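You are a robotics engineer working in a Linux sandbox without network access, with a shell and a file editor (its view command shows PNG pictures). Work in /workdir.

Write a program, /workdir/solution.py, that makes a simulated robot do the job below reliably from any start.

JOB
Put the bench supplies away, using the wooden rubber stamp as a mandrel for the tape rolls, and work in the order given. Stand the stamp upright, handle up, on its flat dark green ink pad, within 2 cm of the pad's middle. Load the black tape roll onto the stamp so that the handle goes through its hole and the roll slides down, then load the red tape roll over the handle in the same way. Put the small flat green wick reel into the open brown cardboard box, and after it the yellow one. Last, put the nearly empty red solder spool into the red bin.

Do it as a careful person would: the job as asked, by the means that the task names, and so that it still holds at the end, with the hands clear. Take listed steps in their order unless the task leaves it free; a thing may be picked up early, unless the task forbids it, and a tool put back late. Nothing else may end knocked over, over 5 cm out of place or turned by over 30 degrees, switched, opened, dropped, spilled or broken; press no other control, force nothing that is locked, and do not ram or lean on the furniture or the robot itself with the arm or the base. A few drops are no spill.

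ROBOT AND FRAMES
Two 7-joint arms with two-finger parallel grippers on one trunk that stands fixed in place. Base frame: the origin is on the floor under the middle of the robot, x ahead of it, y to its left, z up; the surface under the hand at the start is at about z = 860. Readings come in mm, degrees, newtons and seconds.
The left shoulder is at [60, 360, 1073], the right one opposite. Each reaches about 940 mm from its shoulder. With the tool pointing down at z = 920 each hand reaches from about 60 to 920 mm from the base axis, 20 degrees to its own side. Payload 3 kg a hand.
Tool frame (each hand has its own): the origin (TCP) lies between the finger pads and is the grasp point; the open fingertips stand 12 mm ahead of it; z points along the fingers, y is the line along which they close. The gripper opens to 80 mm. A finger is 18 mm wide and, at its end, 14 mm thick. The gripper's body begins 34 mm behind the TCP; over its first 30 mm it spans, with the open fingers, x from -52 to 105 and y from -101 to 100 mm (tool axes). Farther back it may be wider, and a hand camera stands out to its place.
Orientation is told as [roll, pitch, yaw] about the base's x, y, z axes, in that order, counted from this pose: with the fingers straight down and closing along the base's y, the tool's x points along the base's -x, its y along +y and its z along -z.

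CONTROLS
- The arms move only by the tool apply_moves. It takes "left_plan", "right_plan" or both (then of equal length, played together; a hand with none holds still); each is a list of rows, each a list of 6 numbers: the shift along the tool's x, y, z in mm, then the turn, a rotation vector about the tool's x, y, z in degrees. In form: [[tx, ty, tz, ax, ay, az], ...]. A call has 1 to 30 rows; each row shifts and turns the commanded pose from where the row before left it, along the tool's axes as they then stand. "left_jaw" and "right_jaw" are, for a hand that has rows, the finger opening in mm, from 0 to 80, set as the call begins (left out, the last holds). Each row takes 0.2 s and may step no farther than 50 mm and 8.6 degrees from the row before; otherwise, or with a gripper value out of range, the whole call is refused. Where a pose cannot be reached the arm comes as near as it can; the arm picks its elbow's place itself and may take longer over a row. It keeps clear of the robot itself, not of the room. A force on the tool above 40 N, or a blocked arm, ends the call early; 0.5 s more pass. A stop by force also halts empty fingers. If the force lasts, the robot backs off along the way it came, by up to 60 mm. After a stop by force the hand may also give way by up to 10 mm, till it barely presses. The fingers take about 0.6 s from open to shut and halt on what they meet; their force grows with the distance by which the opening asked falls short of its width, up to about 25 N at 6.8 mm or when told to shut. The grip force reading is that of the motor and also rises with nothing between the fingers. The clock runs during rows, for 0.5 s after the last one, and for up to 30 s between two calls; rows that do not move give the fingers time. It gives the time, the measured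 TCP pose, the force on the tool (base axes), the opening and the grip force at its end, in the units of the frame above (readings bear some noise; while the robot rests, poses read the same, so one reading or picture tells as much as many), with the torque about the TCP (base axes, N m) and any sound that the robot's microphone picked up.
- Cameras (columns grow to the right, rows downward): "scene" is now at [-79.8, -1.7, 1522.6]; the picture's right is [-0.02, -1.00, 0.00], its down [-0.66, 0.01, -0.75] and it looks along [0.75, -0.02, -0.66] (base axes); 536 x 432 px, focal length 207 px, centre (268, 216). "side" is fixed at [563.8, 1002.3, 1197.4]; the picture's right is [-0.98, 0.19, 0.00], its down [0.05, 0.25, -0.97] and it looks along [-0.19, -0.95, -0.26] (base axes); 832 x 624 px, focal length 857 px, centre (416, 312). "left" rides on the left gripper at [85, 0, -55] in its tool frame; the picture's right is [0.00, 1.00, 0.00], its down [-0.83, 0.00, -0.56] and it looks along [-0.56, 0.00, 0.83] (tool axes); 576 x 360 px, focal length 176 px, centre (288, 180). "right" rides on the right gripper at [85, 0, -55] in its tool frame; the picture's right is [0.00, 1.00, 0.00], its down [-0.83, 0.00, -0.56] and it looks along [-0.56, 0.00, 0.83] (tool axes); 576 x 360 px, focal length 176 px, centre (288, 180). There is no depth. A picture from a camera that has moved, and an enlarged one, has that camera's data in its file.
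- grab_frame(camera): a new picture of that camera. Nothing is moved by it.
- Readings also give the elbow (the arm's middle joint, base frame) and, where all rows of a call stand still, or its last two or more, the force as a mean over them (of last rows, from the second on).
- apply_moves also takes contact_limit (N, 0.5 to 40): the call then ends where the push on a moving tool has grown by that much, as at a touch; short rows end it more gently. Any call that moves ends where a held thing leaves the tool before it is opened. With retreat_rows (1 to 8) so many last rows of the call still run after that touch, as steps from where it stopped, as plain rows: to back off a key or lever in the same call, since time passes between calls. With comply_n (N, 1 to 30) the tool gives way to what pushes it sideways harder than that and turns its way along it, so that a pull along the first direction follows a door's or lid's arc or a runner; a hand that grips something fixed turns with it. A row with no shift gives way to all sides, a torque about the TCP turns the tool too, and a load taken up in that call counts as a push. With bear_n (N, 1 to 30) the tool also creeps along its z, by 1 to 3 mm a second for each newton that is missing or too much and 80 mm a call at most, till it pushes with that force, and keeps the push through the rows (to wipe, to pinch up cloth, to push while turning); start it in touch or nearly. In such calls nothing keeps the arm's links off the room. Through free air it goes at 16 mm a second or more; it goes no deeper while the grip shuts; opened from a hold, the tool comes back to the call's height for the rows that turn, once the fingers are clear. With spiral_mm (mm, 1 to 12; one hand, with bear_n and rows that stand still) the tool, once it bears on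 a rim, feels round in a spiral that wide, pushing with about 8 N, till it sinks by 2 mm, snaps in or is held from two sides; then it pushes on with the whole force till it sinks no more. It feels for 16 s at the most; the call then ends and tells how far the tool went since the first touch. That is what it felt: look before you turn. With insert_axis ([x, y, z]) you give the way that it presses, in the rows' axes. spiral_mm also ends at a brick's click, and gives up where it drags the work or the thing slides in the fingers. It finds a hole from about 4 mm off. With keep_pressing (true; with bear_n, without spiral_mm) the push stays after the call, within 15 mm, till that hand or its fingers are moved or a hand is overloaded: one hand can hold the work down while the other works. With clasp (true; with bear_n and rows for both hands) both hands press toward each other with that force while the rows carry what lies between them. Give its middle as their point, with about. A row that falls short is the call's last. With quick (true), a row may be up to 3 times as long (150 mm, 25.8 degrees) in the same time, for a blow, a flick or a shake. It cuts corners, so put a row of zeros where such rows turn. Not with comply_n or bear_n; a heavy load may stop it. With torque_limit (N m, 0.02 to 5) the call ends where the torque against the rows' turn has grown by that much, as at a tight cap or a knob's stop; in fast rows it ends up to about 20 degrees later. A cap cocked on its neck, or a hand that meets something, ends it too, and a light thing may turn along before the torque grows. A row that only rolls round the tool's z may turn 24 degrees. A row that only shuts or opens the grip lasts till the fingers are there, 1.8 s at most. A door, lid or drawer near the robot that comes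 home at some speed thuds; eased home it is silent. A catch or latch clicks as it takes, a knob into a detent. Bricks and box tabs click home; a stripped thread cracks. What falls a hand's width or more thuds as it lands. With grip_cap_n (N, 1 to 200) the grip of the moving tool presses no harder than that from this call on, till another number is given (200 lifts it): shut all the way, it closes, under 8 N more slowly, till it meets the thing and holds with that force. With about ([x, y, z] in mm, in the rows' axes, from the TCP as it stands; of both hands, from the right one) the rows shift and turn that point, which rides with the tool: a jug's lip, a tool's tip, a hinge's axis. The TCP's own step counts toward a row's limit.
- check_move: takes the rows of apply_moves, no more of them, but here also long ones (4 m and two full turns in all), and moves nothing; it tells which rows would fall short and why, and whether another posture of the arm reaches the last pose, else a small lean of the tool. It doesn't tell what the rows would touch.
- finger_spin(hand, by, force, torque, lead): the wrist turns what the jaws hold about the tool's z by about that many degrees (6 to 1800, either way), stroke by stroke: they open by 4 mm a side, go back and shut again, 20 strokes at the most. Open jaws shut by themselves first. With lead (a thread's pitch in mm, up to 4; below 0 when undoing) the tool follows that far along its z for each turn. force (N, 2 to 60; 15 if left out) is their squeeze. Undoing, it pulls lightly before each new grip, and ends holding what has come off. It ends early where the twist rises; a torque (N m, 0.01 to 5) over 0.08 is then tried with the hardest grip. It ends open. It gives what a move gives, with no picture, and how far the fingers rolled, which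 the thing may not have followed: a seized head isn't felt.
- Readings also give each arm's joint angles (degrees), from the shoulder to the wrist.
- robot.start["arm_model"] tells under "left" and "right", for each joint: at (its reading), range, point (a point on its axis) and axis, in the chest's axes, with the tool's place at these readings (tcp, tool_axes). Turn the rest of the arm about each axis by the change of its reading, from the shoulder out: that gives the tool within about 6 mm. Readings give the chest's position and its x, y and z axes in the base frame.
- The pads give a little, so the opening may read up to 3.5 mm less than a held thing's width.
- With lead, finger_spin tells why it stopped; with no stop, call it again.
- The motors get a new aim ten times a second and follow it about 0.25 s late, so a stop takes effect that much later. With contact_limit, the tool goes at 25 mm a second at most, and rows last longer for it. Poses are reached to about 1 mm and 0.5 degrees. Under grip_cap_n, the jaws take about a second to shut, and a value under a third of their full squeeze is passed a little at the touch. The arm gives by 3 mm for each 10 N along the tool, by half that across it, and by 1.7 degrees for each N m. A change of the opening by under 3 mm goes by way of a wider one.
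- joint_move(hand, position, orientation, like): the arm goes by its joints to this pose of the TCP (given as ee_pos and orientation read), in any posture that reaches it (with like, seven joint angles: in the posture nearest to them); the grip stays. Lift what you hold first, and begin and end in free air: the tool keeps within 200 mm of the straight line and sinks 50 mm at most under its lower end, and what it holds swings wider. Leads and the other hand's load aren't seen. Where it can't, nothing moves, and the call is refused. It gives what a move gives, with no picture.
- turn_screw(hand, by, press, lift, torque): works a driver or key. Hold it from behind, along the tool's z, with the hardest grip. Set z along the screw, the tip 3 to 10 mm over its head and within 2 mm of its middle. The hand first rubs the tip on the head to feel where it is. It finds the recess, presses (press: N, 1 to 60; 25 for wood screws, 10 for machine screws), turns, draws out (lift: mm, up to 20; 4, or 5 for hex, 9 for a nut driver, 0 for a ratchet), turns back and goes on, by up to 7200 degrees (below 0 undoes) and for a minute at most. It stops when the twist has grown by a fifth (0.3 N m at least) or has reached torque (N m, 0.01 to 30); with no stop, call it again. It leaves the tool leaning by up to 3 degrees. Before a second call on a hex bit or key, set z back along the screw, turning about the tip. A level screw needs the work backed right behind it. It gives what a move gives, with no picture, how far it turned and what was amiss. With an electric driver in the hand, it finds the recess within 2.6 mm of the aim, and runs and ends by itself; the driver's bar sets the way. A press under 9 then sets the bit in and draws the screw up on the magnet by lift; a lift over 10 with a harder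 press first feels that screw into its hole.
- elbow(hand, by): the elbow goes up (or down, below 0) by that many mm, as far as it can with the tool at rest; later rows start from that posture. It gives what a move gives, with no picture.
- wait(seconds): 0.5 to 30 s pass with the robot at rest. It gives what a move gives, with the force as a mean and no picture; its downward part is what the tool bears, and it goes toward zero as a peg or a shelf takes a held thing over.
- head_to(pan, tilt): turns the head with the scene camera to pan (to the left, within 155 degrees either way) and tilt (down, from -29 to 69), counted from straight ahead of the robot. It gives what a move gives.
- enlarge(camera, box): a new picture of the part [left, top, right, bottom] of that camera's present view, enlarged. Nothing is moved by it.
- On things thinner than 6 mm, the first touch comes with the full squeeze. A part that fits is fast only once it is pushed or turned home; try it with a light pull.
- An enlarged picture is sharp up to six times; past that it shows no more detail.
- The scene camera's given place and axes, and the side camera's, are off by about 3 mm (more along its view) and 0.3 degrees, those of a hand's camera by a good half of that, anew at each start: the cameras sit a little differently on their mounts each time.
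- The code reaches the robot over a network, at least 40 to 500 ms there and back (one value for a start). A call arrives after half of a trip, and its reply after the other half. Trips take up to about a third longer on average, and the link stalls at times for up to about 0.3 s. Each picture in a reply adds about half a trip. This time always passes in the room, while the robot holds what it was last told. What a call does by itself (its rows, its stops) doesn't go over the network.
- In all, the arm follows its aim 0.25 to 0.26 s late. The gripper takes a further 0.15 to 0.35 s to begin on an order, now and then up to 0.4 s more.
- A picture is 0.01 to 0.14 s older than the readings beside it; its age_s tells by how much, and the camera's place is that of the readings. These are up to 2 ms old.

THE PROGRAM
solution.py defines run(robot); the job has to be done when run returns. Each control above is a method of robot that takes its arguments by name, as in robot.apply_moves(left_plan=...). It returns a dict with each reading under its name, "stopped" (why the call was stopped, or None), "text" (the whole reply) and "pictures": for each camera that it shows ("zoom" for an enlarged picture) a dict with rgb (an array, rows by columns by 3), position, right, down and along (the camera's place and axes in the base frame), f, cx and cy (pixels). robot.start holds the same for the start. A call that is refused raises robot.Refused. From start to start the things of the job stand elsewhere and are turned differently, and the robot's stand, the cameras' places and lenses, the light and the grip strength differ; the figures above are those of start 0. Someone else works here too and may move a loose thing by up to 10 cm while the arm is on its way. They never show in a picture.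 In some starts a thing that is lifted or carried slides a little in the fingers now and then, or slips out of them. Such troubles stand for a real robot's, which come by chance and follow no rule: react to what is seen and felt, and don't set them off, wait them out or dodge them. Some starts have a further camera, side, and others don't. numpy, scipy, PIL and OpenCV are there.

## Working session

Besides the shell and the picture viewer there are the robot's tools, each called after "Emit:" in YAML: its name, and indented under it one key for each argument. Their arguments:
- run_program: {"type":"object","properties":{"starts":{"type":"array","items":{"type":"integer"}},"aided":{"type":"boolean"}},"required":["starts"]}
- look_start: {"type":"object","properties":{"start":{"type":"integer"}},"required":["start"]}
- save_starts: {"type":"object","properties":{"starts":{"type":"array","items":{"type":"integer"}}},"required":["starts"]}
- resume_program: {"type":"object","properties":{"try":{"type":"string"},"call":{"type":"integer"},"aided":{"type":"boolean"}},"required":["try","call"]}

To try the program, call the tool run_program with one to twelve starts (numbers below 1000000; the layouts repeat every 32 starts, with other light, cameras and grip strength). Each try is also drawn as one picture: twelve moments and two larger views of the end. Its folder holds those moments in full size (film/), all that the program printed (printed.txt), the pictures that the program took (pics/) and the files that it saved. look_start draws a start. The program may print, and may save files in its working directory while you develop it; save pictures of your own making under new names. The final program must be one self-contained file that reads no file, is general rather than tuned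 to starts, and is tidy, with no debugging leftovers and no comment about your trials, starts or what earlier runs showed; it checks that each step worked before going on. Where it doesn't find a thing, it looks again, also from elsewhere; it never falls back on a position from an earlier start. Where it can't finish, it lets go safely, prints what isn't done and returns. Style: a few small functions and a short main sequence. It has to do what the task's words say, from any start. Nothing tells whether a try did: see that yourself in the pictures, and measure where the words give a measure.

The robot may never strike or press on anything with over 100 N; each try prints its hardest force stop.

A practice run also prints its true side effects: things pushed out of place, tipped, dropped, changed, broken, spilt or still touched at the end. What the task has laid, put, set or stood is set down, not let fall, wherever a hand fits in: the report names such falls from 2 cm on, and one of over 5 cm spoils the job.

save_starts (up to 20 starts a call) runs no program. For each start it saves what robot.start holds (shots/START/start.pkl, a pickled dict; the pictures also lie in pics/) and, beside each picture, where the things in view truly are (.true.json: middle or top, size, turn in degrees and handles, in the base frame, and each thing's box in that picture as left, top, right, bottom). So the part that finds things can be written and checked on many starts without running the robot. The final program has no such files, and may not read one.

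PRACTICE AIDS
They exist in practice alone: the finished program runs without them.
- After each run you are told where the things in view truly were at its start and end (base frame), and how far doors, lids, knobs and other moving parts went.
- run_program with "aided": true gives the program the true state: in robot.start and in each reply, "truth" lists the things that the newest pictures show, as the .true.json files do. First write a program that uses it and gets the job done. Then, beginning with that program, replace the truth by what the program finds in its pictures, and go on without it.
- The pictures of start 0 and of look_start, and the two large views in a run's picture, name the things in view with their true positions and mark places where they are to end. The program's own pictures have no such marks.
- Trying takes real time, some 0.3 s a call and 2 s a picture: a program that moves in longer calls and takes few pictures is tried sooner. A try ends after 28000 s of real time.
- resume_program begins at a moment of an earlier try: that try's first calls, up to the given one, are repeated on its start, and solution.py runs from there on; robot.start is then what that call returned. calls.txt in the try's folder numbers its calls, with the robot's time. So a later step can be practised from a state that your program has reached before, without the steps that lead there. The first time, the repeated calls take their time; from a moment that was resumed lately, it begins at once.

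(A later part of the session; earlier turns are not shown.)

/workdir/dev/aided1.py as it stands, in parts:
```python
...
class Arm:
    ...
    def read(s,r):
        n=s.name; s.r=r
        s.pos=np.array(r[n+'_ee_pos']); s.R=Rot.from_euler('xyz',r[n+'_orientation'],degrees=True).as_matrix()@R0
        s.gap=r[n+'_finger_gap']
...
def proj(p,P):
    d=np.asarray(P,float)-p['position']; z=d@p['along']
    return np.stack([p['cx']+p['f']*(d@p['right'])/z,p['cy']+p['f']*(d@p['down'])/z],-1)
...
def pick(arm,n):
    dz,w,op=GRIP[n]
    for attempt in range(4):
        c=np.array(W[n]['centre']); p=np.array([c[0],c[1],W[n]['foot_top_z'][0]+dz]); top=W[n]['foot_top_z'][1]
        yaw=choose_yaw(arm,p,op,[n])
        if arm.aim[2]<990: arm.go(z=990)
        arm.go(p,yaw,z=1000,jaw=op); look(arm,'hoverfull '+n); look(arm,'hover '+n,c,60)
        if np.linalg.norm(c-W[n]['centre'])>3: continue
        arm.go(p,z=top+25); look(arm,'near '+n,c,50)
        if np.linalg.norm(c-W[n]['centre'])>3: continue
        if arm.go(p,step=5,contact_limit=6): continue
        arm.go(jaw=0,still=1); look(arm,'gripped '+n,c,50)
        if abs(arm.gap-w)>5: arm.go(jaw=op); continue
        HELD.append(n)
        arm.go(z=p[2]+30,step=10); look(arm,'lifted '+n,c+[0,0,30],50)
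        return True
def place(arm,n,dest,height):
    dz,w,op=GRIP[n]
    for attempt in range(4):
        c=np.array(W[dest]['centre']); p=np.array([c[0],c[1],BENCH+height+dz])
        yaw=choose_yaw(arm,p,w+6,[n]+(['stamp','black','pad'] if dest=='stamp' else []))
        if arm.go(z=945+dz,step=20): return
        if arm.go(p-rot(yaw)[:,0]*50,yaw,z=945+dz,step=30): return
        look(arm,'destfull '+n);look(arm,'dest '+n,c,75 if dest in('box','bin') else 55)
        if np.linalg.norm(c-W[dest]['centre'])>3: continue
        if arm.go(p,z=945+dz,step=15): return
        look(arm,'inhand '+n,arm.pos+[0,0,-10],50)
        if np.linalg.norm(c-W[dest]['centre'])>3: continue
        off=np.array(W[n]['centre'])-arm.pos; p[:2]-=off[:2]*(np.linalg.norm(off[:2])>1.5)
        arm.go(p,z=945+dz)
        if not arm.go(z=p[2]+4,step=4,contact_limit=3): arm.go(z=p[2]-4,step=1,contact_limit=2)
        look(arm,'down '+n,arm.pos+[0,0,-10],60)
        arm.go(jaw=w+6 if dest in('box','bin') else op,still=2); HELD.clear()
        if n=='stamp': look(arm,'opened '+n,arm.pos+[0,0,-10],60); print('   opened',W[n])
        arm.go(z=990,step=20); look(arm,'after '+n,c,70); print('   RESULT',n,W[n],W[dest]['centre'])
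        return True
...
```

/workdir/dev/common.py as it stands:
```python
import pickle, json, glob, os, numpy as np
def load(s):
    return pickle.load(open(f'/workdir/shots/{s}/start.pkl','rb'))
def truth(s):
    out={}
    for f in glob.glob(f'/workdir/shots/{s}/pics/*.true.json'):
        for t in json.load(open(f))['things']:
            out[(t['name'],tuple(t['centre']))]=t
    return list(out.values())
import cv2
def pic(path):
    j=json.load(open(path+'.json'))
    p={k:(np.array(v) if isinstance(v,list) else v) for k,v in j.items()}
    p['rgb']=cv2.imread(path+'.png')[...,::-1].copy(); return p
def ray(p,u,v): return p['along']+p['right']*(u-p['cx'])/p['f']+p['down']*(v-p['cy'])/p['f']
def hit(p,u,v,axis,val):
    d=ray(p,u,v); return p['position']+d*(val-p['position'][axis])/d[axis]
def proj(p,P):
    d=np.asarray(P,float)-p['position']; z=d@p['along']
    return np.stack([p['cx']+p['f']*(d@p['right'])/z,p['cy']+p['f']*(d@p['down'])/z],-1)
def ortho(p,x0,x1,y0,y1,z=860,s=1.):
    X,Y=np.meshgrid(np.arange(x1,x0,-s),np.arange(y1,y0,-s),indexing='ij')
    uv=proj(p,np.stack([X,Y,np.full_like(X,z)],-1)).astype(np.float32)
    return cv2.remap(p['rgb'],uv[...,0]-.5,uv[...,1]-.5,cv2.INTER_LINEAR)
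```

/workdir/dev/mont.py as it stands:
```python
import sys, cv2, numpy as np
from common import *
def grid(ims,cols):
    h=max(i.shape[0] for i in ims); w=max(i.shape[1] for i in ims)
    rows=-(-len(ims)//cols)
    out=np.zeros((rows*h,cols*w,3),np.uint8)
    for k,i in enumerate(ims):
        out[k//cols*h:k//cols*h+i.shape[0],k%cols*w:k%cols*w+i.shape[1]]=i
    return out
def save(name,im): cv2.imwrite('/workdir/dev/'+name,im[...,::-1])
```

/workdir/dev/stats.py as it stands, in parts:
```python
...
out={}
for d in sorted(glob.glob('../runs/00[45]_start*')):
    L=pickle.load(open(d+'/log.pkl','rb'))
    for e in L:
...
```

View /workdir/dev/m1.png

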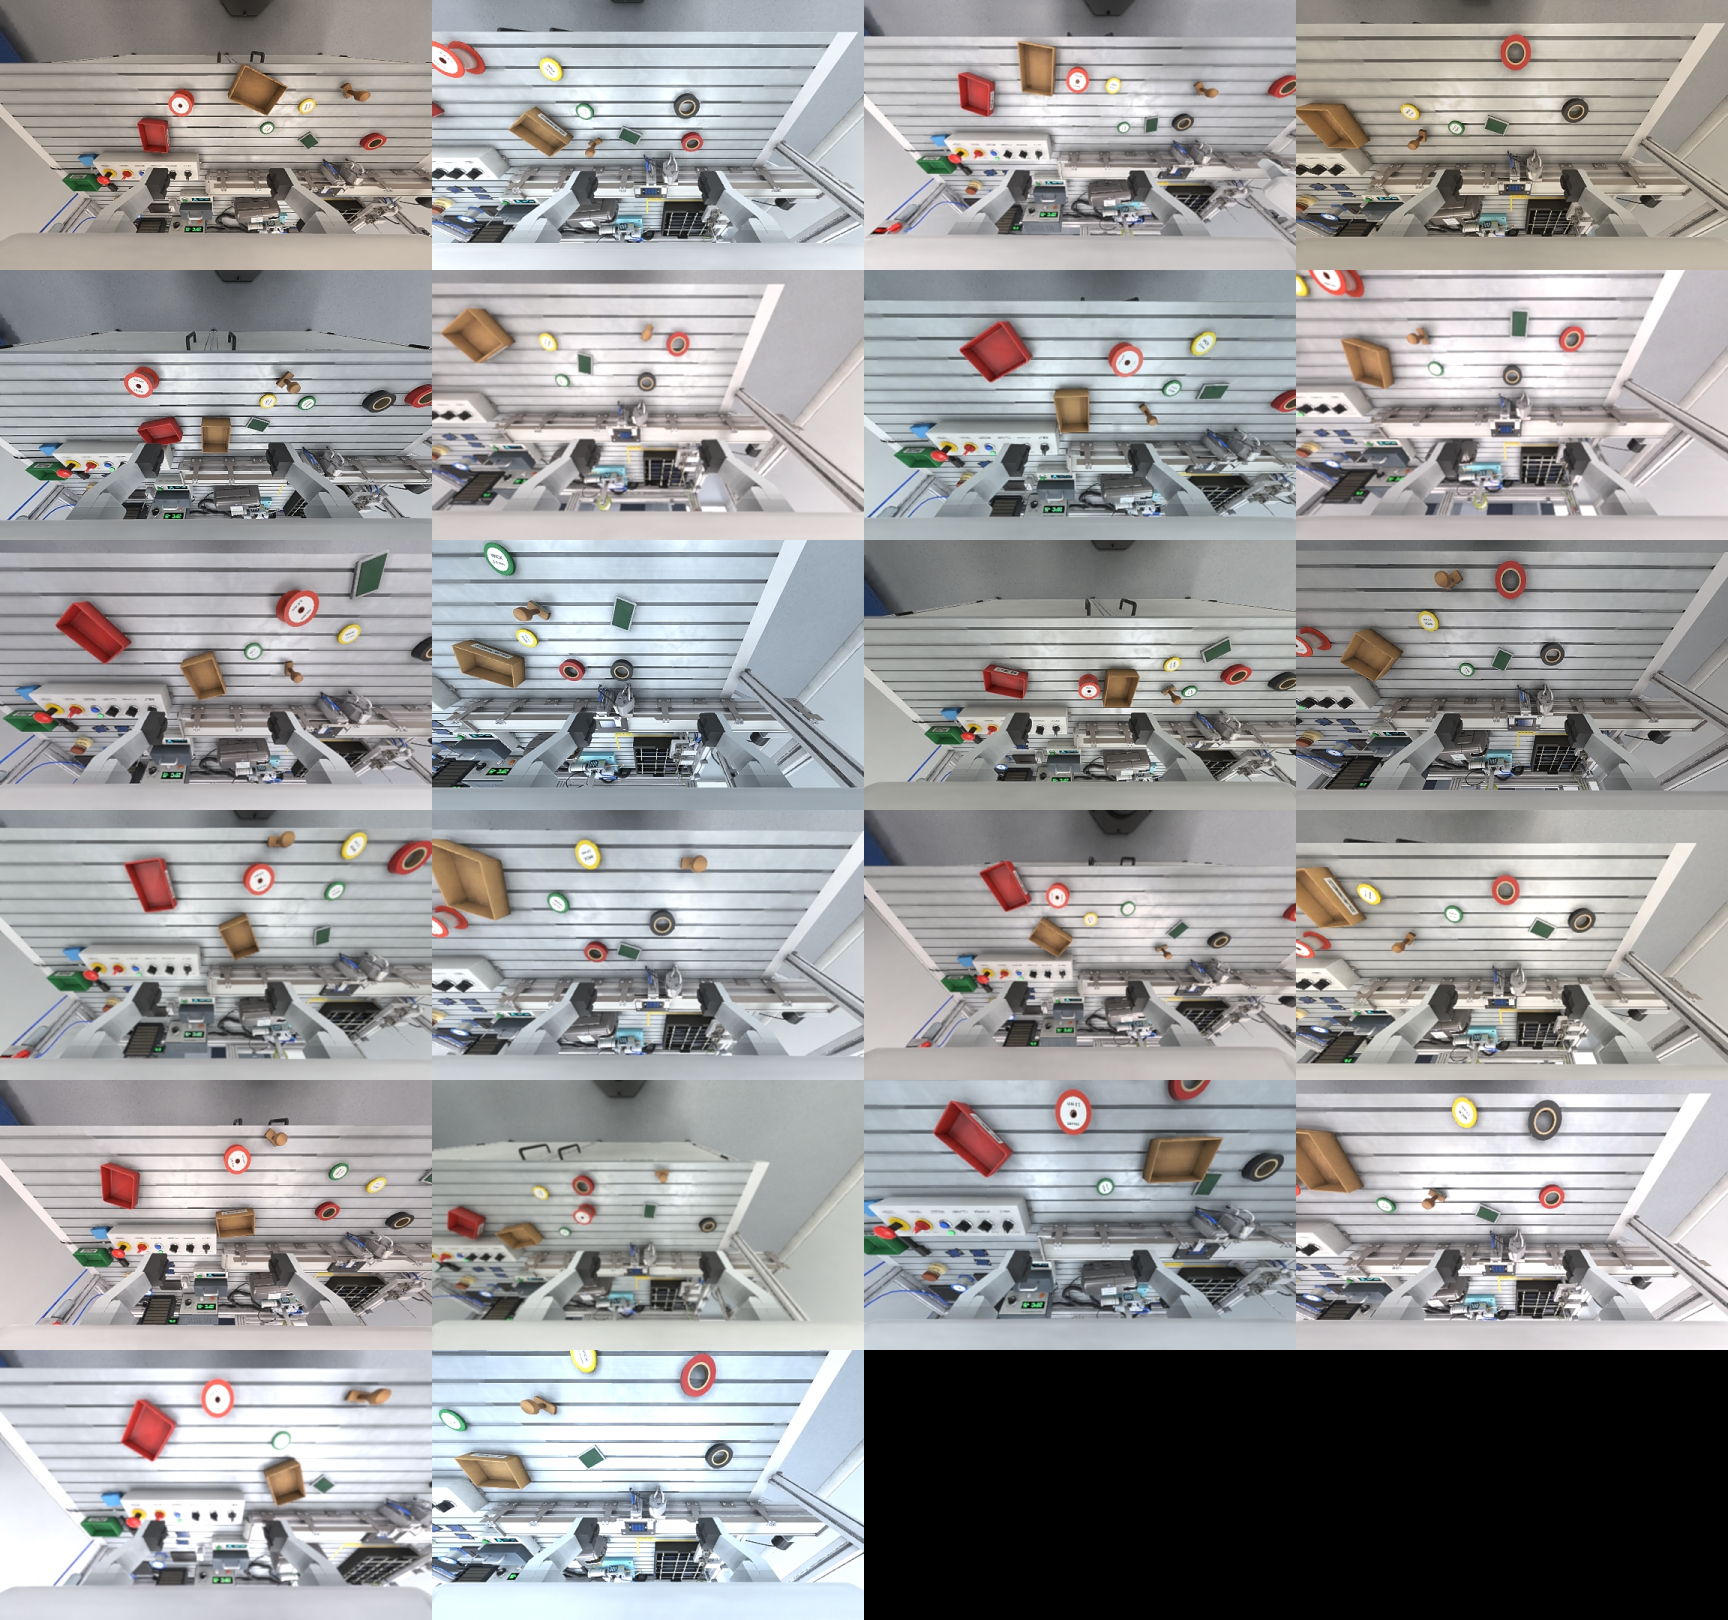

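```bash
cd /workdir/dev; python - <<'E'
from mont import *
# close views of the panel, with a projected grid of guesses
import itertools
def Bof(s): return np.array([x for x in truth(s) if x['name']=='belt switch'][0]['centre'][:2]+[860.])
for t in truth(0):
    print(t['name'],np.array(t['centre'])-Bof(0),t['size'],t.get('foot_top_z'))
ims=[]
for s,c in((0,'side'),(18,'right'),(8,'right'),(16,'right'),(4,'right'),(2,'right')):
    P=load(s)['pictures']
    p=P[c]; B=Bof(s); cc=B+[0,-250,60]
    uv=proj(p,cc); d=(cc-p['position'])@p['along']; h=p['f']*110/d
    k=270/h; o=uv-h
    im=cv2.warpAffine(p['rgb'],np.array([[k,0,-o[0]*k+k/2],[0,k,-o[1]*k+k/2]]),(540,540),flags=cv2.INTER_CUBIC)
    a=np.arange(32)*np.pi/16
    for y,r,z in((-285,27,53),(-285,20,82),(-220,22,53),(-220,14,62)):
        q=(proj(p,B+np.c_[r*np.cos(a),y+r*np.sin(a),a*0+z])-o)*k
        cv2.polylines(im,[q.astype(int)],True,(0,0,255),1,cv2.LINE_AA)
    ims.append(im)
save('m1.png',grid(ims,3))
E
```

```text
rubber stamp [-282.  455.   30.] [40.0, 26.0, 60.0] [860.0, 920.0]
ink pad [-111.  420.    5.] [64.0, 46.0, 11.0] [860.0, 870.0]
insulating tape [-312.  743.    9.] [62.0, 62.0, 19.0] [860.0, 879.0]
insulating tape [-112.  635.    9.] [62.0, 62.0, 19.0] [860.0, 879.0]
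desoldering wick reel [-162.  266.    4.] [46.0, 45.0, 9.0] [860.0, 869.0]
shipping box [-285.  204.   20.] [120.0, 85.0, 40.0] [860.0, 900.0]
desoldering wick reel [-237.  365.    4.] [46.0, 45.0, 9.0] [860.0, 869.0]
nearly empty solder spool [-253.    7.   21.] [62.0, 59.0, 42.0] [860.0, 902.0]
reject bin [-139.  -97.   17.] [110.0, 80.0, 35.0] [860.0, 895.0]Traceback (most recent call last):
  File "<stdin>", line 6, in <module>
KeyError: 'size'
```

View /workdir/dev/m1.png

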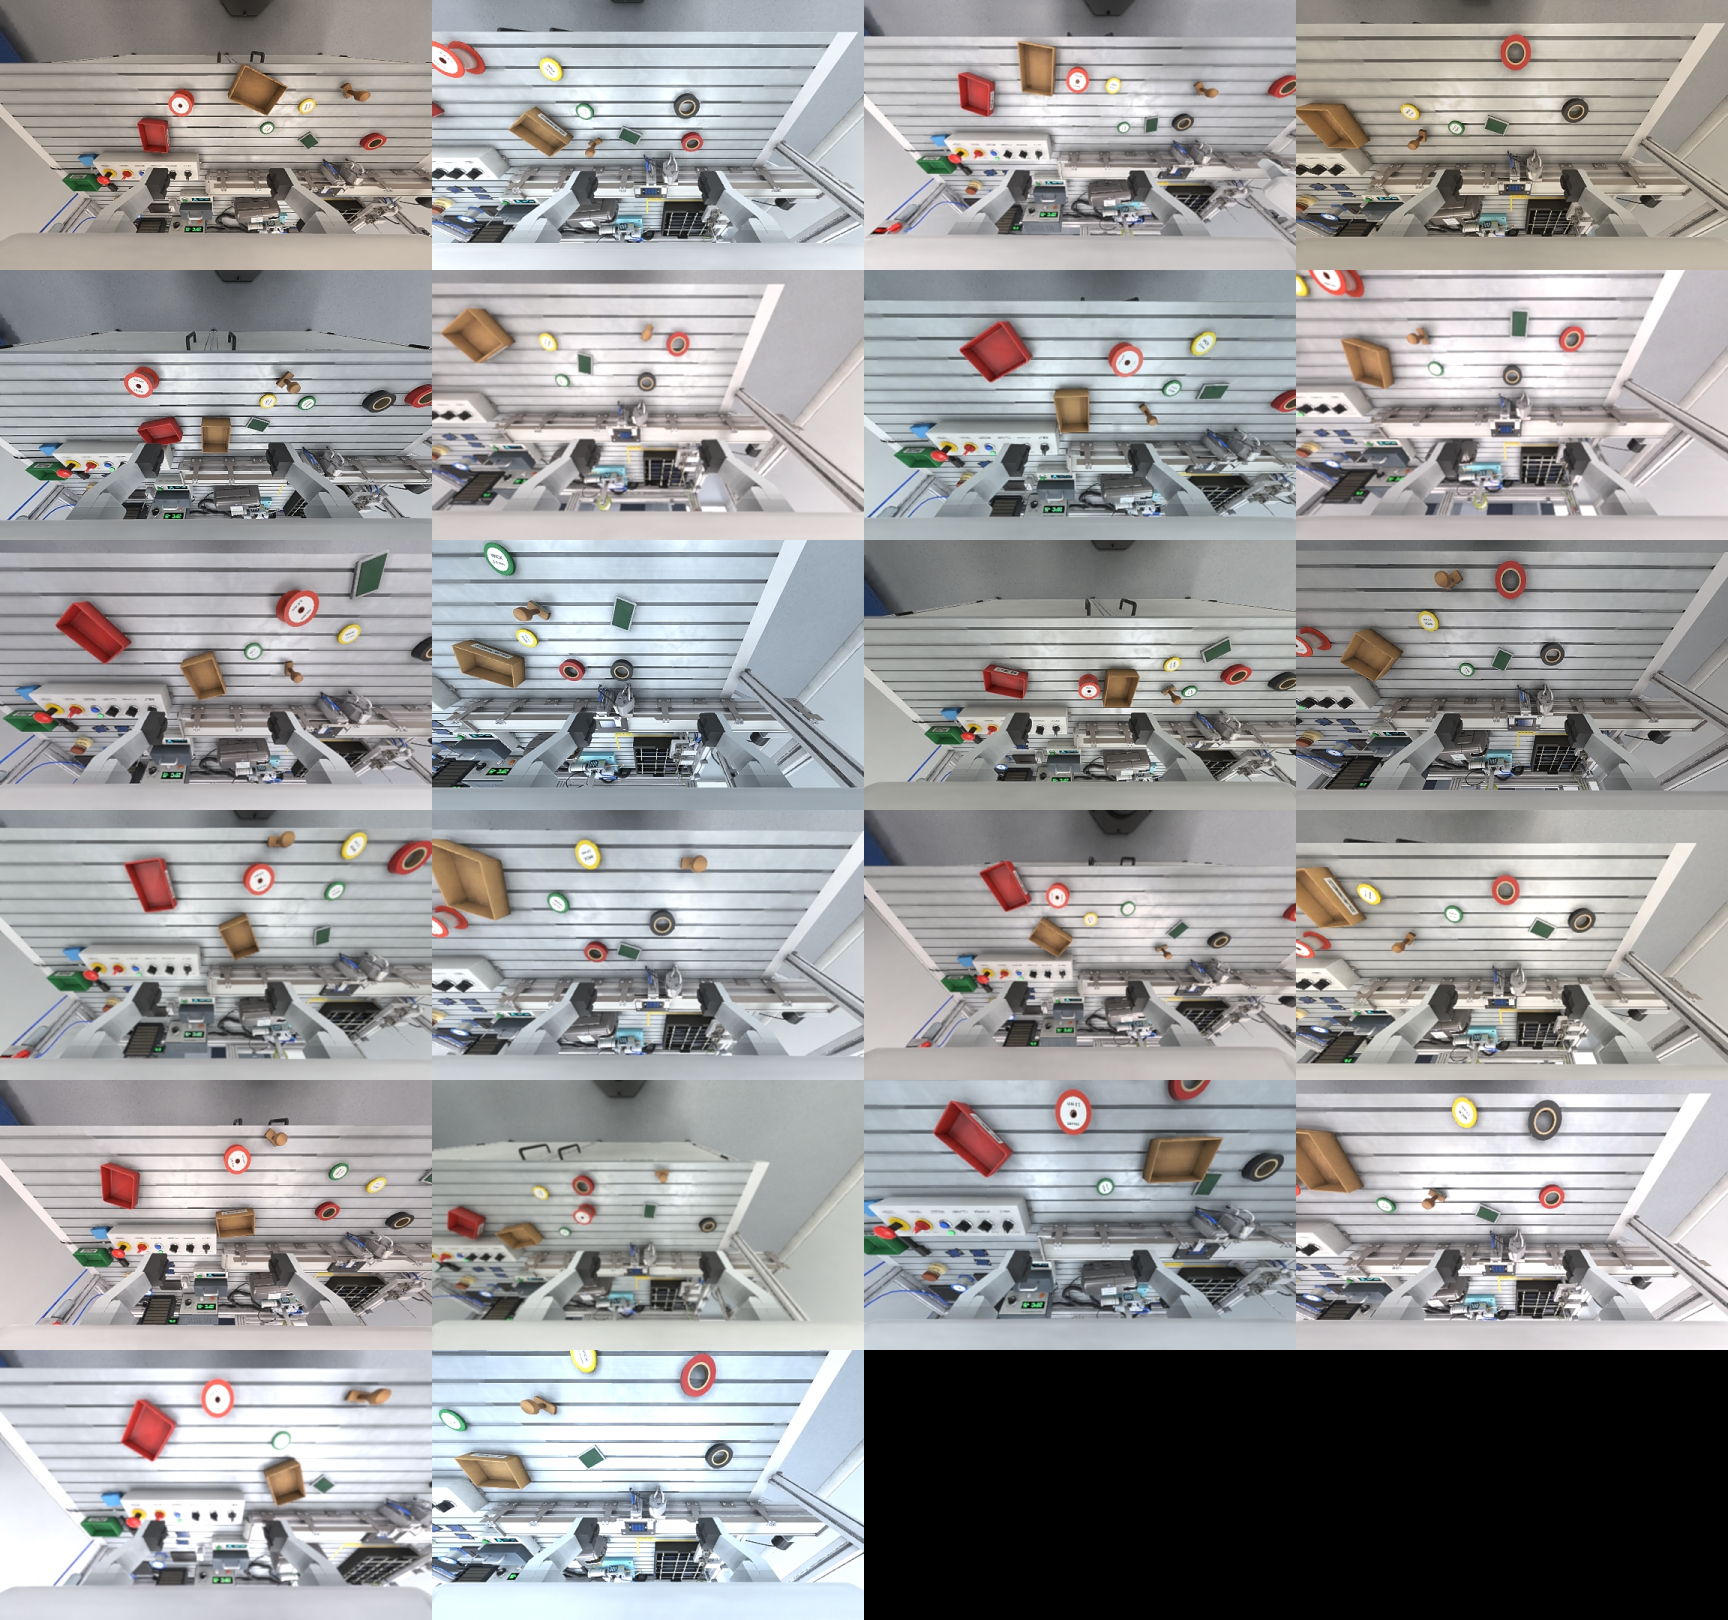

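```bash
cd /workdir/dev; cat >> common.py <<'E'
def Bof(s): return np.array([x for x in truth(s) if x['name']=='belt switch'][0]['centre'][:2]+[860.])
E
python - <<'E'
from mont import *
ims=[]
for s,c in((8,'side'),(18,'right'),(8,'right'),(16,'right'),(4,'right'),(2,'right')):
    P=load(s)['pictures']
    p=P[c]; B=Bof(s); cc=B+[0,-250,60]
    uv=proj(p,cc); d=(cc-p['position'])@p['along']; h=p['f']*130/d
    k=200/h; o=uv-h
    im=cv2.warpAffine(p['rgb'],np.array([[k,0,-o[0]*k+k/2],[0,k,-o[1]*k+k/2]]),(400,400),flags=cv2.INTER_CUBIC)
    a=np.arange(32)*np.pi/16
    for y,r,z in((-285,27,53),(-285,20,82),(-220,22,53),(-220,14,62)):
        q=(proj(p,B+np.c_[r*np.cos(a),y+r*np.sin(a),a*0+z])-o)*k
        cv2.polylines(im,[q.astype(int)],True,(0,0,255),1,cv2.LINE_AA)
    ims.append(im)
save('m1.png',grid(ims,3))
E
```

```text
(no output)
```

View /workdir/dev/m1.png

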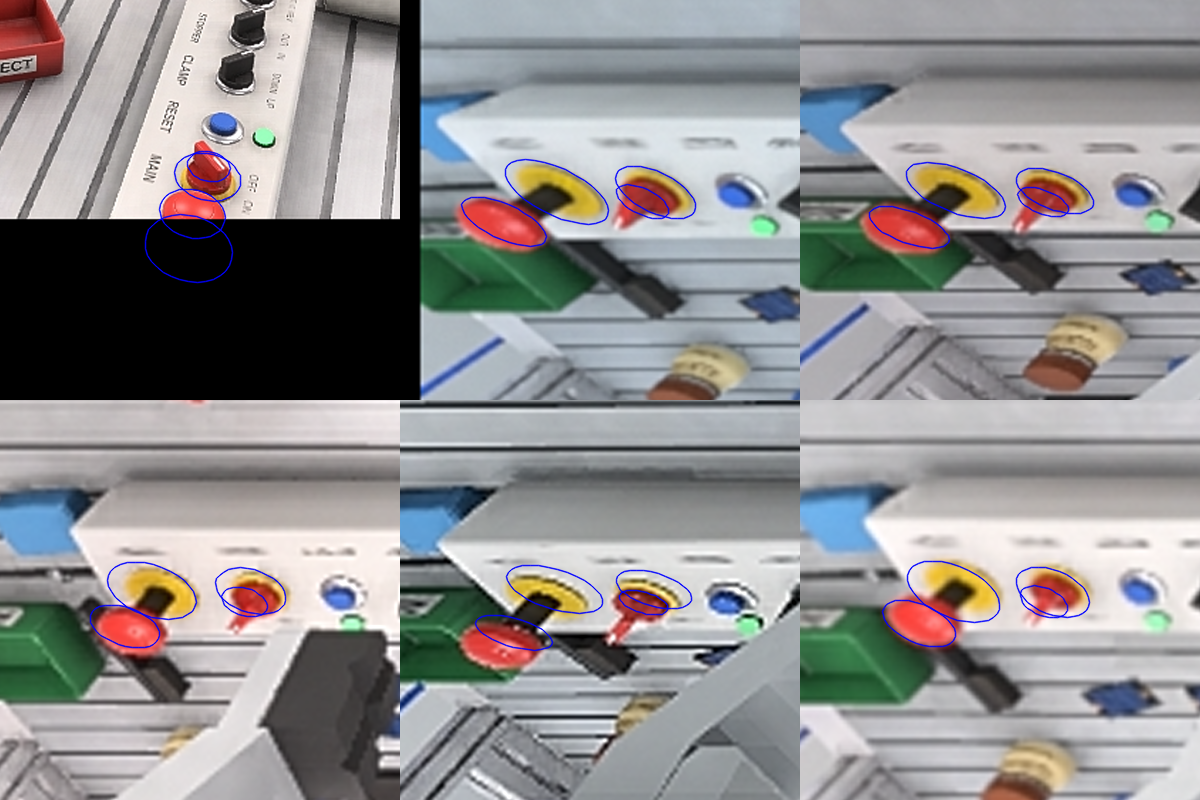

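```bash
mkdir -p /workdir/dev/parts; cd /workdir/dev; cat > parts/a_shapes.py <<'E'
"""Put the bench supplies away: stamp on its pad, tapes on the stamp, reels in the box, spool in the bin.

Things are found by fitting their shapes to the colours in the hand cameras' pictures.
Lengths are in mm and angles in degrees. The pose of a thing is
[x, y, z, spin, heading, tilt]: the middle of its foot in the base frame, its turn about
its own axis, and the direction in which and the angle by which that axis leans.
"""
import itertools

import cv2
import numpy as np
from scipy.spatial.transform import Rotation

BENCH = 860.0


# ---------------------------------------------------------------- shapes

def drum(*rings, y=0.0):
    """Corner points of a round convex body, from (radius, height) rings."""
    a = np.linspace(0, 2 * np.pi, 28, endpoint=False)
    return np.vstack([np.c_[r * np.cos(a), y + r * np.sin(a), np.full_like(a, z)] for r, z in rings])


def block(xs, ys, zs):
    return np.array(list(itertools.product(xs, ys, zs)), float)


def tape(colour):
    return [(colour, drum((31, 0), (31, 19))), ("core", drum((20.3, 19.1)))]


def reel(colour):
    return [(colour, drum((21.5, 0), (23, 2), (23, 7), (21.5, 9))), ("grey", drum((16, 9.1)))]


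def tray(colour, x, y, z):
    walls = [block((s * x, s * (x - 3)), (-y, y), (0, z)) for s in (1, -1)]
    walls += [block((-x, x), (s * y, s * (y - 3)), (0, z)) for s in (1, -1)]
    return [(colour, part) for part in [block((-x, x), (-y, y), (0, 3))] + walls]


# Each thing is a list of convex parts with their colours, the first in its own colour.
SHAPES = {
    "panel": [("red", drum((13, 54), (13, 62), (5, 76), y=-220)),
              ("red", drum((20, 80), (20, 86), (12, 90), y=-285))],
    "bin": tray("red", 55, 40, 35),
    "box": tray("wood", 60, 42.5, 40),
    "spool": [("red", drum((30, 0), (30, 2))), ("grey", drum((18, 2), (18, 40))),
              ("red", drum((30, 40), (30, 42))), ("grey", drum((21, 42.1)))],
    "red tape": tape("red"),
    "black tape": tape("black"),
    "pad": [("green", block((-28, 28), (-19, 19), (8, 10.5)))],
    "green reel": reel("green"),
    "yellow reel": reel("yellow"),
    "stamp": [("wood", block((-20, 20), (-9, 9), (2, 12.5))), ("wood", drum((5.3, 13), (5.6, 35))),
              ("wood", drum((5.7, 35), (13, 47.5), (11, 60)))],
}
OBLONG = ("bin", "box", "pad", "stamp")


def posed(name, pose):
    """The parts of a thing in the base frame."""
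    spin, heading, tilt = pose[3:]
    axes = Rotation.from_euler("ZYZ", [heading, tilt, spin - heading], degrees=True).as_matrix()
    return [(colour, part @ axes.T + pose[:3]) for colour, part in SHAPES[name]]
E
cat > parts/b_vision.py <<'E'


# ---------------------------------------------------------------- seeing

BACK, OWN, MARK, UNKNOWN = range(4)
PATCH = 200


def ramp(value, low, high):
    return np.clip((value - low) / (high - low), 0, 1)


def colour_maps(rgb):
    """How far each pixel has each colour (0 to 1), with the bench's grey taken as white."""
    rgb = np.float32(rgb)
    grey = rgb[(rgb.min(2) > 0.7 * rgb.max(2)) & (rgb.max(2) > 70) & (rgb.max(2) < 250)]
    white = np.percentile(grey, 60, axis=0) if len(grey) > 500 else np.full(3, 180)
    hue, sat, value = cv2.split(cv2.cvtColor(rgb / np.float32(white), cv2.COLOR_RGB2HSV))

    def tint(middle, width, full):
        off = np.abs((hue - middle + 180) % 360 - 180)
        return ramp(off, width + 3, width - 3) * ramp(sat, 0.3 * full, 0.7 * full)

    return {"red": tint(-2, 17, 0.6), "wood": tint(27, 11, 0.5), "yellow": tint(53, 13, 0.6),
            "green": tint(135, 40, 0.3) * ramp(value, 0.1, 0.2),
            "black": ramp(value, 0.68, 0.48) * ramp(sat, 0.3, 0.18)}


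def project(camera, points):
    d = points - camera["position"]
    depth = np.maximum(d @ camera["along"], 1)
    return np.stack([camera["cx"] + camera["f"] * (d @ camera["right"]) / depth,
                     camera["cy"] + camera["f"] * (d @ camera["down"]) / depth], -1)


def fill(canvas, pixels, label):
    corners = np.int32(np.clip(pixels - 0.5, -3e4, 3e4) * 16)
    cv2.fillConvexPoly(canvas, cv2.convexHull(corners), label, shift=4)


class View:
    """One picture, sorted into colours, with what hides the bench in it left blank."""

    def __init__(self, picture, hiding):
        self.camera = {key: np.array(picture[key], float)
                       for key in ("position", "right", "down", "along", "f", "cx", "cy")}
        self.colours = colour_maps(picture["rgb"])
        self.open = np.ones(picture["rgb"].shape[:2], np.uint8)
        for part in hiding:
            fill(self.open, project(self.camera, part), 0)

    def sample(self, image, pixels):
        return cv2.remap(image, np.float32(pixels - 0.5), None, cv2.INTER_LINEAR)


class Match:
    """Compares one thing's shape with a patch of a view, among the parts of the other things."""

    def __init__(self, view, name, pose, others, margin=25):
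        self.view, self.name, self.colour = view, name, SHAPES[name][0][0]
        points = np.vstack([part for _, part in posed(name, pose)])
        pixels = project(view.camera, points)
        depth = max((points.mean(0) - view.camera["position"]) @ view.camera["along"], 30)
        size = np.ptp(pixels, axis=0).max() + 2 * margin * view.camera["f"] / depth
        self.corner, self.scale = (pixels.min(0) + pixels.max(0) - size) / 2, PATCH / size
        grid = self.corner + (np.dstack(np.mgrid[:PATCH, :PATCH][::-1]) + 0.5) / self.scale
        self.seen = view.sample(view.colours[self.colour], grid)
        self.open = view.sample(view.open, grid) > 0
        self.costs = np.stack([self.seen, 1 - self.seen, self.seen, 0.3 + 0 * self.seen]) * self.open
        self.cells = np.arange(PATCH * PATCH)
        self.halo = 2 * int(6 * self.scale * view.camera["f"] / depth) + 3
        self.backdrop = []
        for colour, part in others:
            alike = colour == self.colour or (colour, self.colour) == ("core", "wood")
            height, corners, label = self.layer(part, UNKNOWN if alike else BACK)
            if (corners.max(0) > 0).all() and (corners.min(0) < PATCH).all():
                self.backdrop.append((height, corners, label))

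    def layer(self, part, label):
        return part[:, 2].max(), (project(self.view.camera, part) - self.corner) * self.scale, label

    def draw(self, pose, alone=False):
        layers = [self.layer(part, OWN if colour == self.colour else MARK) for colour, part in posed(self.name, pose)]
        canvas = np.zeros((PATCH, PATCH), np.uint8)
        for _, corners, label in sorted(layers + ([] if alone else self.backdrop), key=lambda layer: layer[0]):
            fill(canvas, corners, label)
        return canvas

    def cost(self, pose):
        return self.costs.take(self.draw(pose).ravel().astype(int) * PATCH * PATCH + self.cells).sum()

    def refine(self, pose, ways, steps=(8, 4, 2, 1, 0.5, 0.25)):
        """Walks downhill along the given directions in pose space, in ever shorter steps."""
        least = self.cost(pose)
        for step in steps:
            for _ in range(10):
                before = least
                for way in ways:
                    for trial in (pose + step * way, pose - step * way):
                        cost = self.cost(trial)
                        if cost < least:
                            pose, least = trial, cost
                            break
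                if least == before:
                    break
        return pose

    def quality(self, pose):
        """1 where the colour fills the shape and neither its labels nor its surroundings."""
        labels, whole = self.draw(pose), self.draw(pose, alone=True)
        own, marks = (labels == OWN) & self.open, (labels == MARK) & self.open
        if own.sum() < max(0.25 * (whole == OWN).sum(), 50):
            return 0.0
        halo = (cv2.dilate(whole, np.ones((self.halo, self.halo))) > 0) & (labels == BACK) & self.open
        stray = [self.seen[region].mean() for region in (marks, halo) if region.sum() > 20]
        return float(self.seen[own].mean() * np.prod(1 - np.array(stray)))


def fit(view, name, pose, others, spins=(0,)):
    """The best pose, at the same height, near the given one, and its quality."""
    ways = np.diag([1.0, 1, 0, 2, 0, 0])[[0, 1, 3] if name in OBLONG else [0, 1]]
    match = Match(view, name, pose, others)
    pose = min((match.refine(pose + [0, 0, 0, spin, 0, 0], ways, (8, 4)) for spin in spins), key=match.cost)
    match = Match(view, name, pose, others, margin=12)
    pose = match.refine(pose, ways, (2, 1, 0.5, 0.25))
    return pose, match.quality(pose)


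def search(view, name, area, others):
    """The best pose on the bench within (x0, x1, y0, y1), and its quality."""
    colour, part = SHAPES[name][-1 if name == "panel" else 0]
    top = max(p[:, 2].max() for _, p in SHAPES[name])
    width = int(np.ptp(part[:, 1]) / 4) + 3
    x, y = np.meshgrid(np.arange(*area[:2], 4.0), np.arange(*area[2:], 4.0), indexing="ij")
    free = view.open.copy()
    for other, points in others:
        if other == colour or other == "core":
            fill(free, project(view.camera, points), 0)
    middle = part.mean(0) if name == "panel" else np.array([0, 0, 0.6 * top])
    pixels = project(view.camera, np.dstack([x, y, np.full_like(x, BENCH)]) + middle)
    density = cv2.GaussianBlur(view.sample(view.colours[colour] * free, pixels), (0, 0), 0.4 * width)
    best = None, 0.0
    for _ in range(5):
        i, j = np.unravel_index(density.argmax(), density.shape)
        if density[i, j] < 0.08 or best[1] > 0.85:
            break
        start = np.array([x[i, j], y[i, j], BENCH, 0, 0, 0])
        found = fit(view, name, start, others, (0, 45, 90, 135) if name in OBLONG else (0,))
        best = max(best, found, key=lambda result: result[1])
        density[np.hypot(x - x[i, j], y - y[i, j]) < 55] = 0
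    return best
E
cat > parts/c_hand.py <<'E'


DOWN = np.diag([-1.0, 1, -1])


def hand_outline(gap):
    """Convex parts of the gripper that its own camera sees, in the tool frame."""
    parts = [block((-21, 21), (-101, 101), (-33, -60))]
    for side in (1, -1):
        inner = side * (gap / 2 - 1)
        parts.append(block((-11, 11), (inner, inner + side * 16), (13, -7)))
        parts.append(np.vstack([block((-12, 12), (inner + side * 4, inner + side * 16), (-4,)),
                                block((-15, 15), (inner + side * 14, inner + side * 42), (-34,))]))
    return parts
E
cat > lib.py <<'E'
import glob
from mont import *
exec(''.join(open(f).read() for f in sorted(glob.glob('/workdir/dev/parts/[abc]_*.py'))))
KEY={'stamp':'stamp','pad':'pad','black':'black tape','red':'red tape','green':'green reel','yellow':'yellow reel','box':'box','bin':'bin','spool':'spool'}
def tpose(t): return np.array([*t['centre'][:2],t['foot_top_z'][0],t['yaw'],0,0],float)
def hiding(pos,R,gap): return [q@R.T+pos for q in hand_outline(gap)]
def overlay(p,things,hid=(),k=1):
    im=cv2.resize(p['rgb'],None,fx=k,fy=k,interpolation=cv2.INTER_CUBIC)
    for q in hid: cv2.polylines(im,[cv2.convexHull(np.int32(np.clip(project(p,q)*k-.5,-1e4,1e4)*16))],True,(0,255,255),1,cv2.LINE_AA,4)
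    for n,pose in things:
        for c,q in posed(n,pose): cv2.polylines(im,[cv2.convexHull(np.int32((project(p,q)*k-.5)*16))],True,(0,0,255),1,cv2.LINE_AA,4)
    return im
E
cat > t_close.py <<'E'
from lib import *
import time
res={}; ims=[]
rng=np.random.default_rng(0)
for d in sorted(glob.glob('../runs/00[45]_start*')):
    L=pickle.load(open(d+'/log.pkl','rb'))
    for e in L:
        k,*n=e['tag'].split()
        if k not in('hover','near','dest','after','hoverfull','destfull'): continue
        n=n[0]
        if k.startswith('dest'): n={'stamp':'pad','black':'stamp','red':'stamp','green':'box','yellow':'box','spool':'bin'}[n]
        W={KEY[a]:tpose(t) for a,t in e['world'].items()}; n=KEY[n]
        hid=hiding(e['pos'],e['R'],e['gap'])
        v=View(e['pic'],hid); others=[q for m in W if m!=n for q in posed(m,W[m])]
        t0=time.time()
        pose,q=fit(v,n,W[n]+[*rng.normal(0,3,2),0,rng.normal(0,5),0,0],others)
        err=e['R'].T@(pose[:3]-W[n][:3])
        res.setdefault((k,n),[]).append([*err[:2],(pose[3]-W[n][3]) if n in OBLONG else 0,q,time.time()-t0,int(d[-1])])
        if d.endswith(sys.argv[1]) and 'full' not in k:
            im=overlay(e['pic'],[(n,pose)],hid); cv2.putText(im,f"{e['tag']} {q:.2f} {err[:2].round(1)}",(4,20),0,.7,(255,0,255),2); ims.append(cv2.resize(im,(432,270),interpolation=cv2.INTER_AREA))
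np.set_printoptions(linewidth=200,suppress=True)
for k,v in sorted(res.items()):
    v=np.array(v); print(k,len(v),'mean',v[:,:3].mean(0).round(1),'sd',v[:,:3].std(0).round(1),'max',np.abs(v[:,:3]).max(0).round(1),'q',np.sort(v[:,3])[[0,1,len(v)//2]].round(2),'t',v[:,4].mean().round(2))
save('m1.png',grid(ims[:24],4))
E
python t_close.py 5
```

```text
('after', 'black tape') 6 mean [0.6 0.4 0. ] sd [1. 1. 0.] max [2.5 2.1 0. ] q [0.75 0.76 0.77] t 0.03
('after', 'green reel') 7 mean [-0.2  0.1  0. ] sd [0.6 1.9 0. ] max [1.1 2.9 0. ] q [0.71 0.73 0.81] t 0.03
('after', 'red tape') 7 mean [0.2 0.1 0. ] sd [0.8 0.9 0. ] max [1.5 1.8 0. ] q [0.91 0.92 0.94] t 0.03
('after', 'spool') 7 mean [ 0.9 -0.   0. ] sd [0.8 1.4 0. ] max [2.5 2.4 0. ] q [0.17 0.62 0.83] t 0.04
('after', 'stamp') 7 mean [-0.7 -0.4 -0.3] sd [1.6 0.9 2.6] max [2.9 1.8 5.3] q [0.89 0.9  0.94] t 0.05
('after', 'yellow reel') 7 mean [-0.3 -0.3  0. ] sd [0.9 1.  0. ] max [1.7 2.  0. ] q [0.83 0.87 0.88] t 0.03
('dest', 'bin') 7 mean [-0.9 -0.1  0.2] sd [1.  1.5 0.5] max [2.9 2.6 1. ] q [0.93 0.93 0.97] t 0.05
('dest', 'box') 14 mean [-1.  -0.1 -0.5] sd [1.4 1.8 1.1] max [4.2 3.5 3.3] q [0.88 0.91 0.95] t 0.05
('dest', 'pad') 7 mean [-0.3 -0.4 -0.1] sd [1.3 0.9 0.4] max [2.3 1.7 0.6] q [0.94 0.94 0.95] t 0.04
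('dest', 'stamp') 13 mean [-0.   0.3  8. ] sd [ 1.2  0.9 12. ] max [ 2.4  1.9 36.9] q [0.86 0.9  0.92] t 0.05
('destfull', 'bin') 7 mean [-1.  -0.  -0.1] sd [1.1 1.5 0.5] max [3.2 2.3 0.9] q [0.92 0.93 0.95] t 0.05
('destfull', 'box') 14 mean [-1.1 -0.1 -0.1] sd [1.5 1.9 0.4] max [4.6 4.1 0.9] q [0.88 0.92 0.94] t 0.05
('destfull', 'pad') 7 mean [-0.3 -0.5  0.2] sd [1.3 0.8 0.8] max [2.1 2.1 1.4] q [0.89 0.89 0.92] t 0.04
('destfull', 'stamp') 13 mean [-0.1  0.2  1.5] sd [ 1.3  0.9 17.7] max [ 2.8  1.6 48.2] q [0.85 0.89 0.91] t 0.05
('hover', 'black tape') 18 mean [0.9 0.3 0. ] sd [0.8 0.7 0. ] max [3.1 1.5 0. ] q [0.43 0.45 0.6 ] t 0.03
('hover', 'green reel') 8 mean [-0.4 -0.2  0. ] sd [1.  1.7 0. ] max [1.7 2.7 0. ] q [0.83 0.83 0.93] t 0.03
('hover', 'red tape') 9 mean [0.4 0.5 0. ] sd [0.9 0.9 0. ] max [2.3 1.7 0. ] q [0.92 0.92 0.94] t 0.03
('hover', 'spool') 7 mean [0.7 0.  0. ] sd [0.9 1.7 0. ] max [2.3 2.7 0. ] q [0.75 0.77 0.79] t 0.03
('hover', 'stamp') 7 mean [-0.5 -0.6 -0. ] sd [1.4 0.9 2.2] max [2.9 2.  3.5] q [0.89 0.89 0.92] t 0.05
('hover', 'yellow reel') 7 mean [-0.5 -0.3  0. ] sd [0.7 1.3 0. ] max [1.8 2.6 0. ] q [0.86 0.94 0.95] t 0.03
('hoverfull', 'black tape') 18 mean [1.  0.1 0. ] sd [0.9 0.7 0. ] max [3.3 1.6 0. ] q [0.47 0.48 0.63] t 0.03
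('hoverfull', 'green reel') 8 mean [-0.3 -0.1  0. ] sd [1.  1.7 0. ] max [1.6 2.7 0. ] q [0.77 0.79 0.83] t 0.03
('hoverfull', 'red tape') 9 mean [0.3 0.5 0. ] sd [0.9 0.9 0. ] max [2.5 1.6 0. ] q [0.88 0.88 0.89] t 0.03
('hoverfull', 'spool') 7 mean [0.7 0.2 0. ] sd [0.9 1.4 0. ] max [2.5 2.5 0. ] q [0.74 0.77 0.8 ] t 0.03
('hoverfull', 'stamp') 7 mean [-0.8 -0.7  0.4] sd [1.3 0.8 3.6] max [2.7 2.2 7.8] q [0.85 0.87 0.88] t 0.05
('hoverfull', 'yellow reel') 7 mean [-0.2 -0.3  0. ] sd [0.8 1.3 0. ] max [1.6 2.6 0. ] q [0.77 0.83 0.85] t 0.03
('near', 'black tape') 17 mean [0.9 0.2 0. ] sd [0.7 0.7 0. ] max [2.3 1.6 0. ] q [0.48 0.5  0.56] t 0.03
('near', 'green reel') 8 mean [ 0.2 -0.   0. ] sd [1.6 1.5 0. ] max [3.1 2.6 0. ] q [0.68 0.7  0.92] t 0.03
('near', 'red tape') 9 mean [0.5 0.5 0. ] sd [0.7 0.9 0. ] max [1.6 1.5 0. ] q [0.89 0.89 0.95] t 0.02
('near', 'spool') 7 mean [1.3 0.2 0. ] sd [1.4 1.4 0. ] max [4.1 2.4 0. ] q [0.62 0.66 0.66] t 0.04
('near', 'stamp') 7 mean [-0.6 -0.4 -0.2] sd [1.2 0.9 3.4] max [2.4 2.1 6.6] q [0.88 0.89 0.93] t 0.05
('near', 'yellow reel') 7 mean [-0.1 -0.3  0. ] sd [0.9 1.3 0. ] max [1.6 2.7 0. ] q [0.71 0.9  0.94] t 0.03
```

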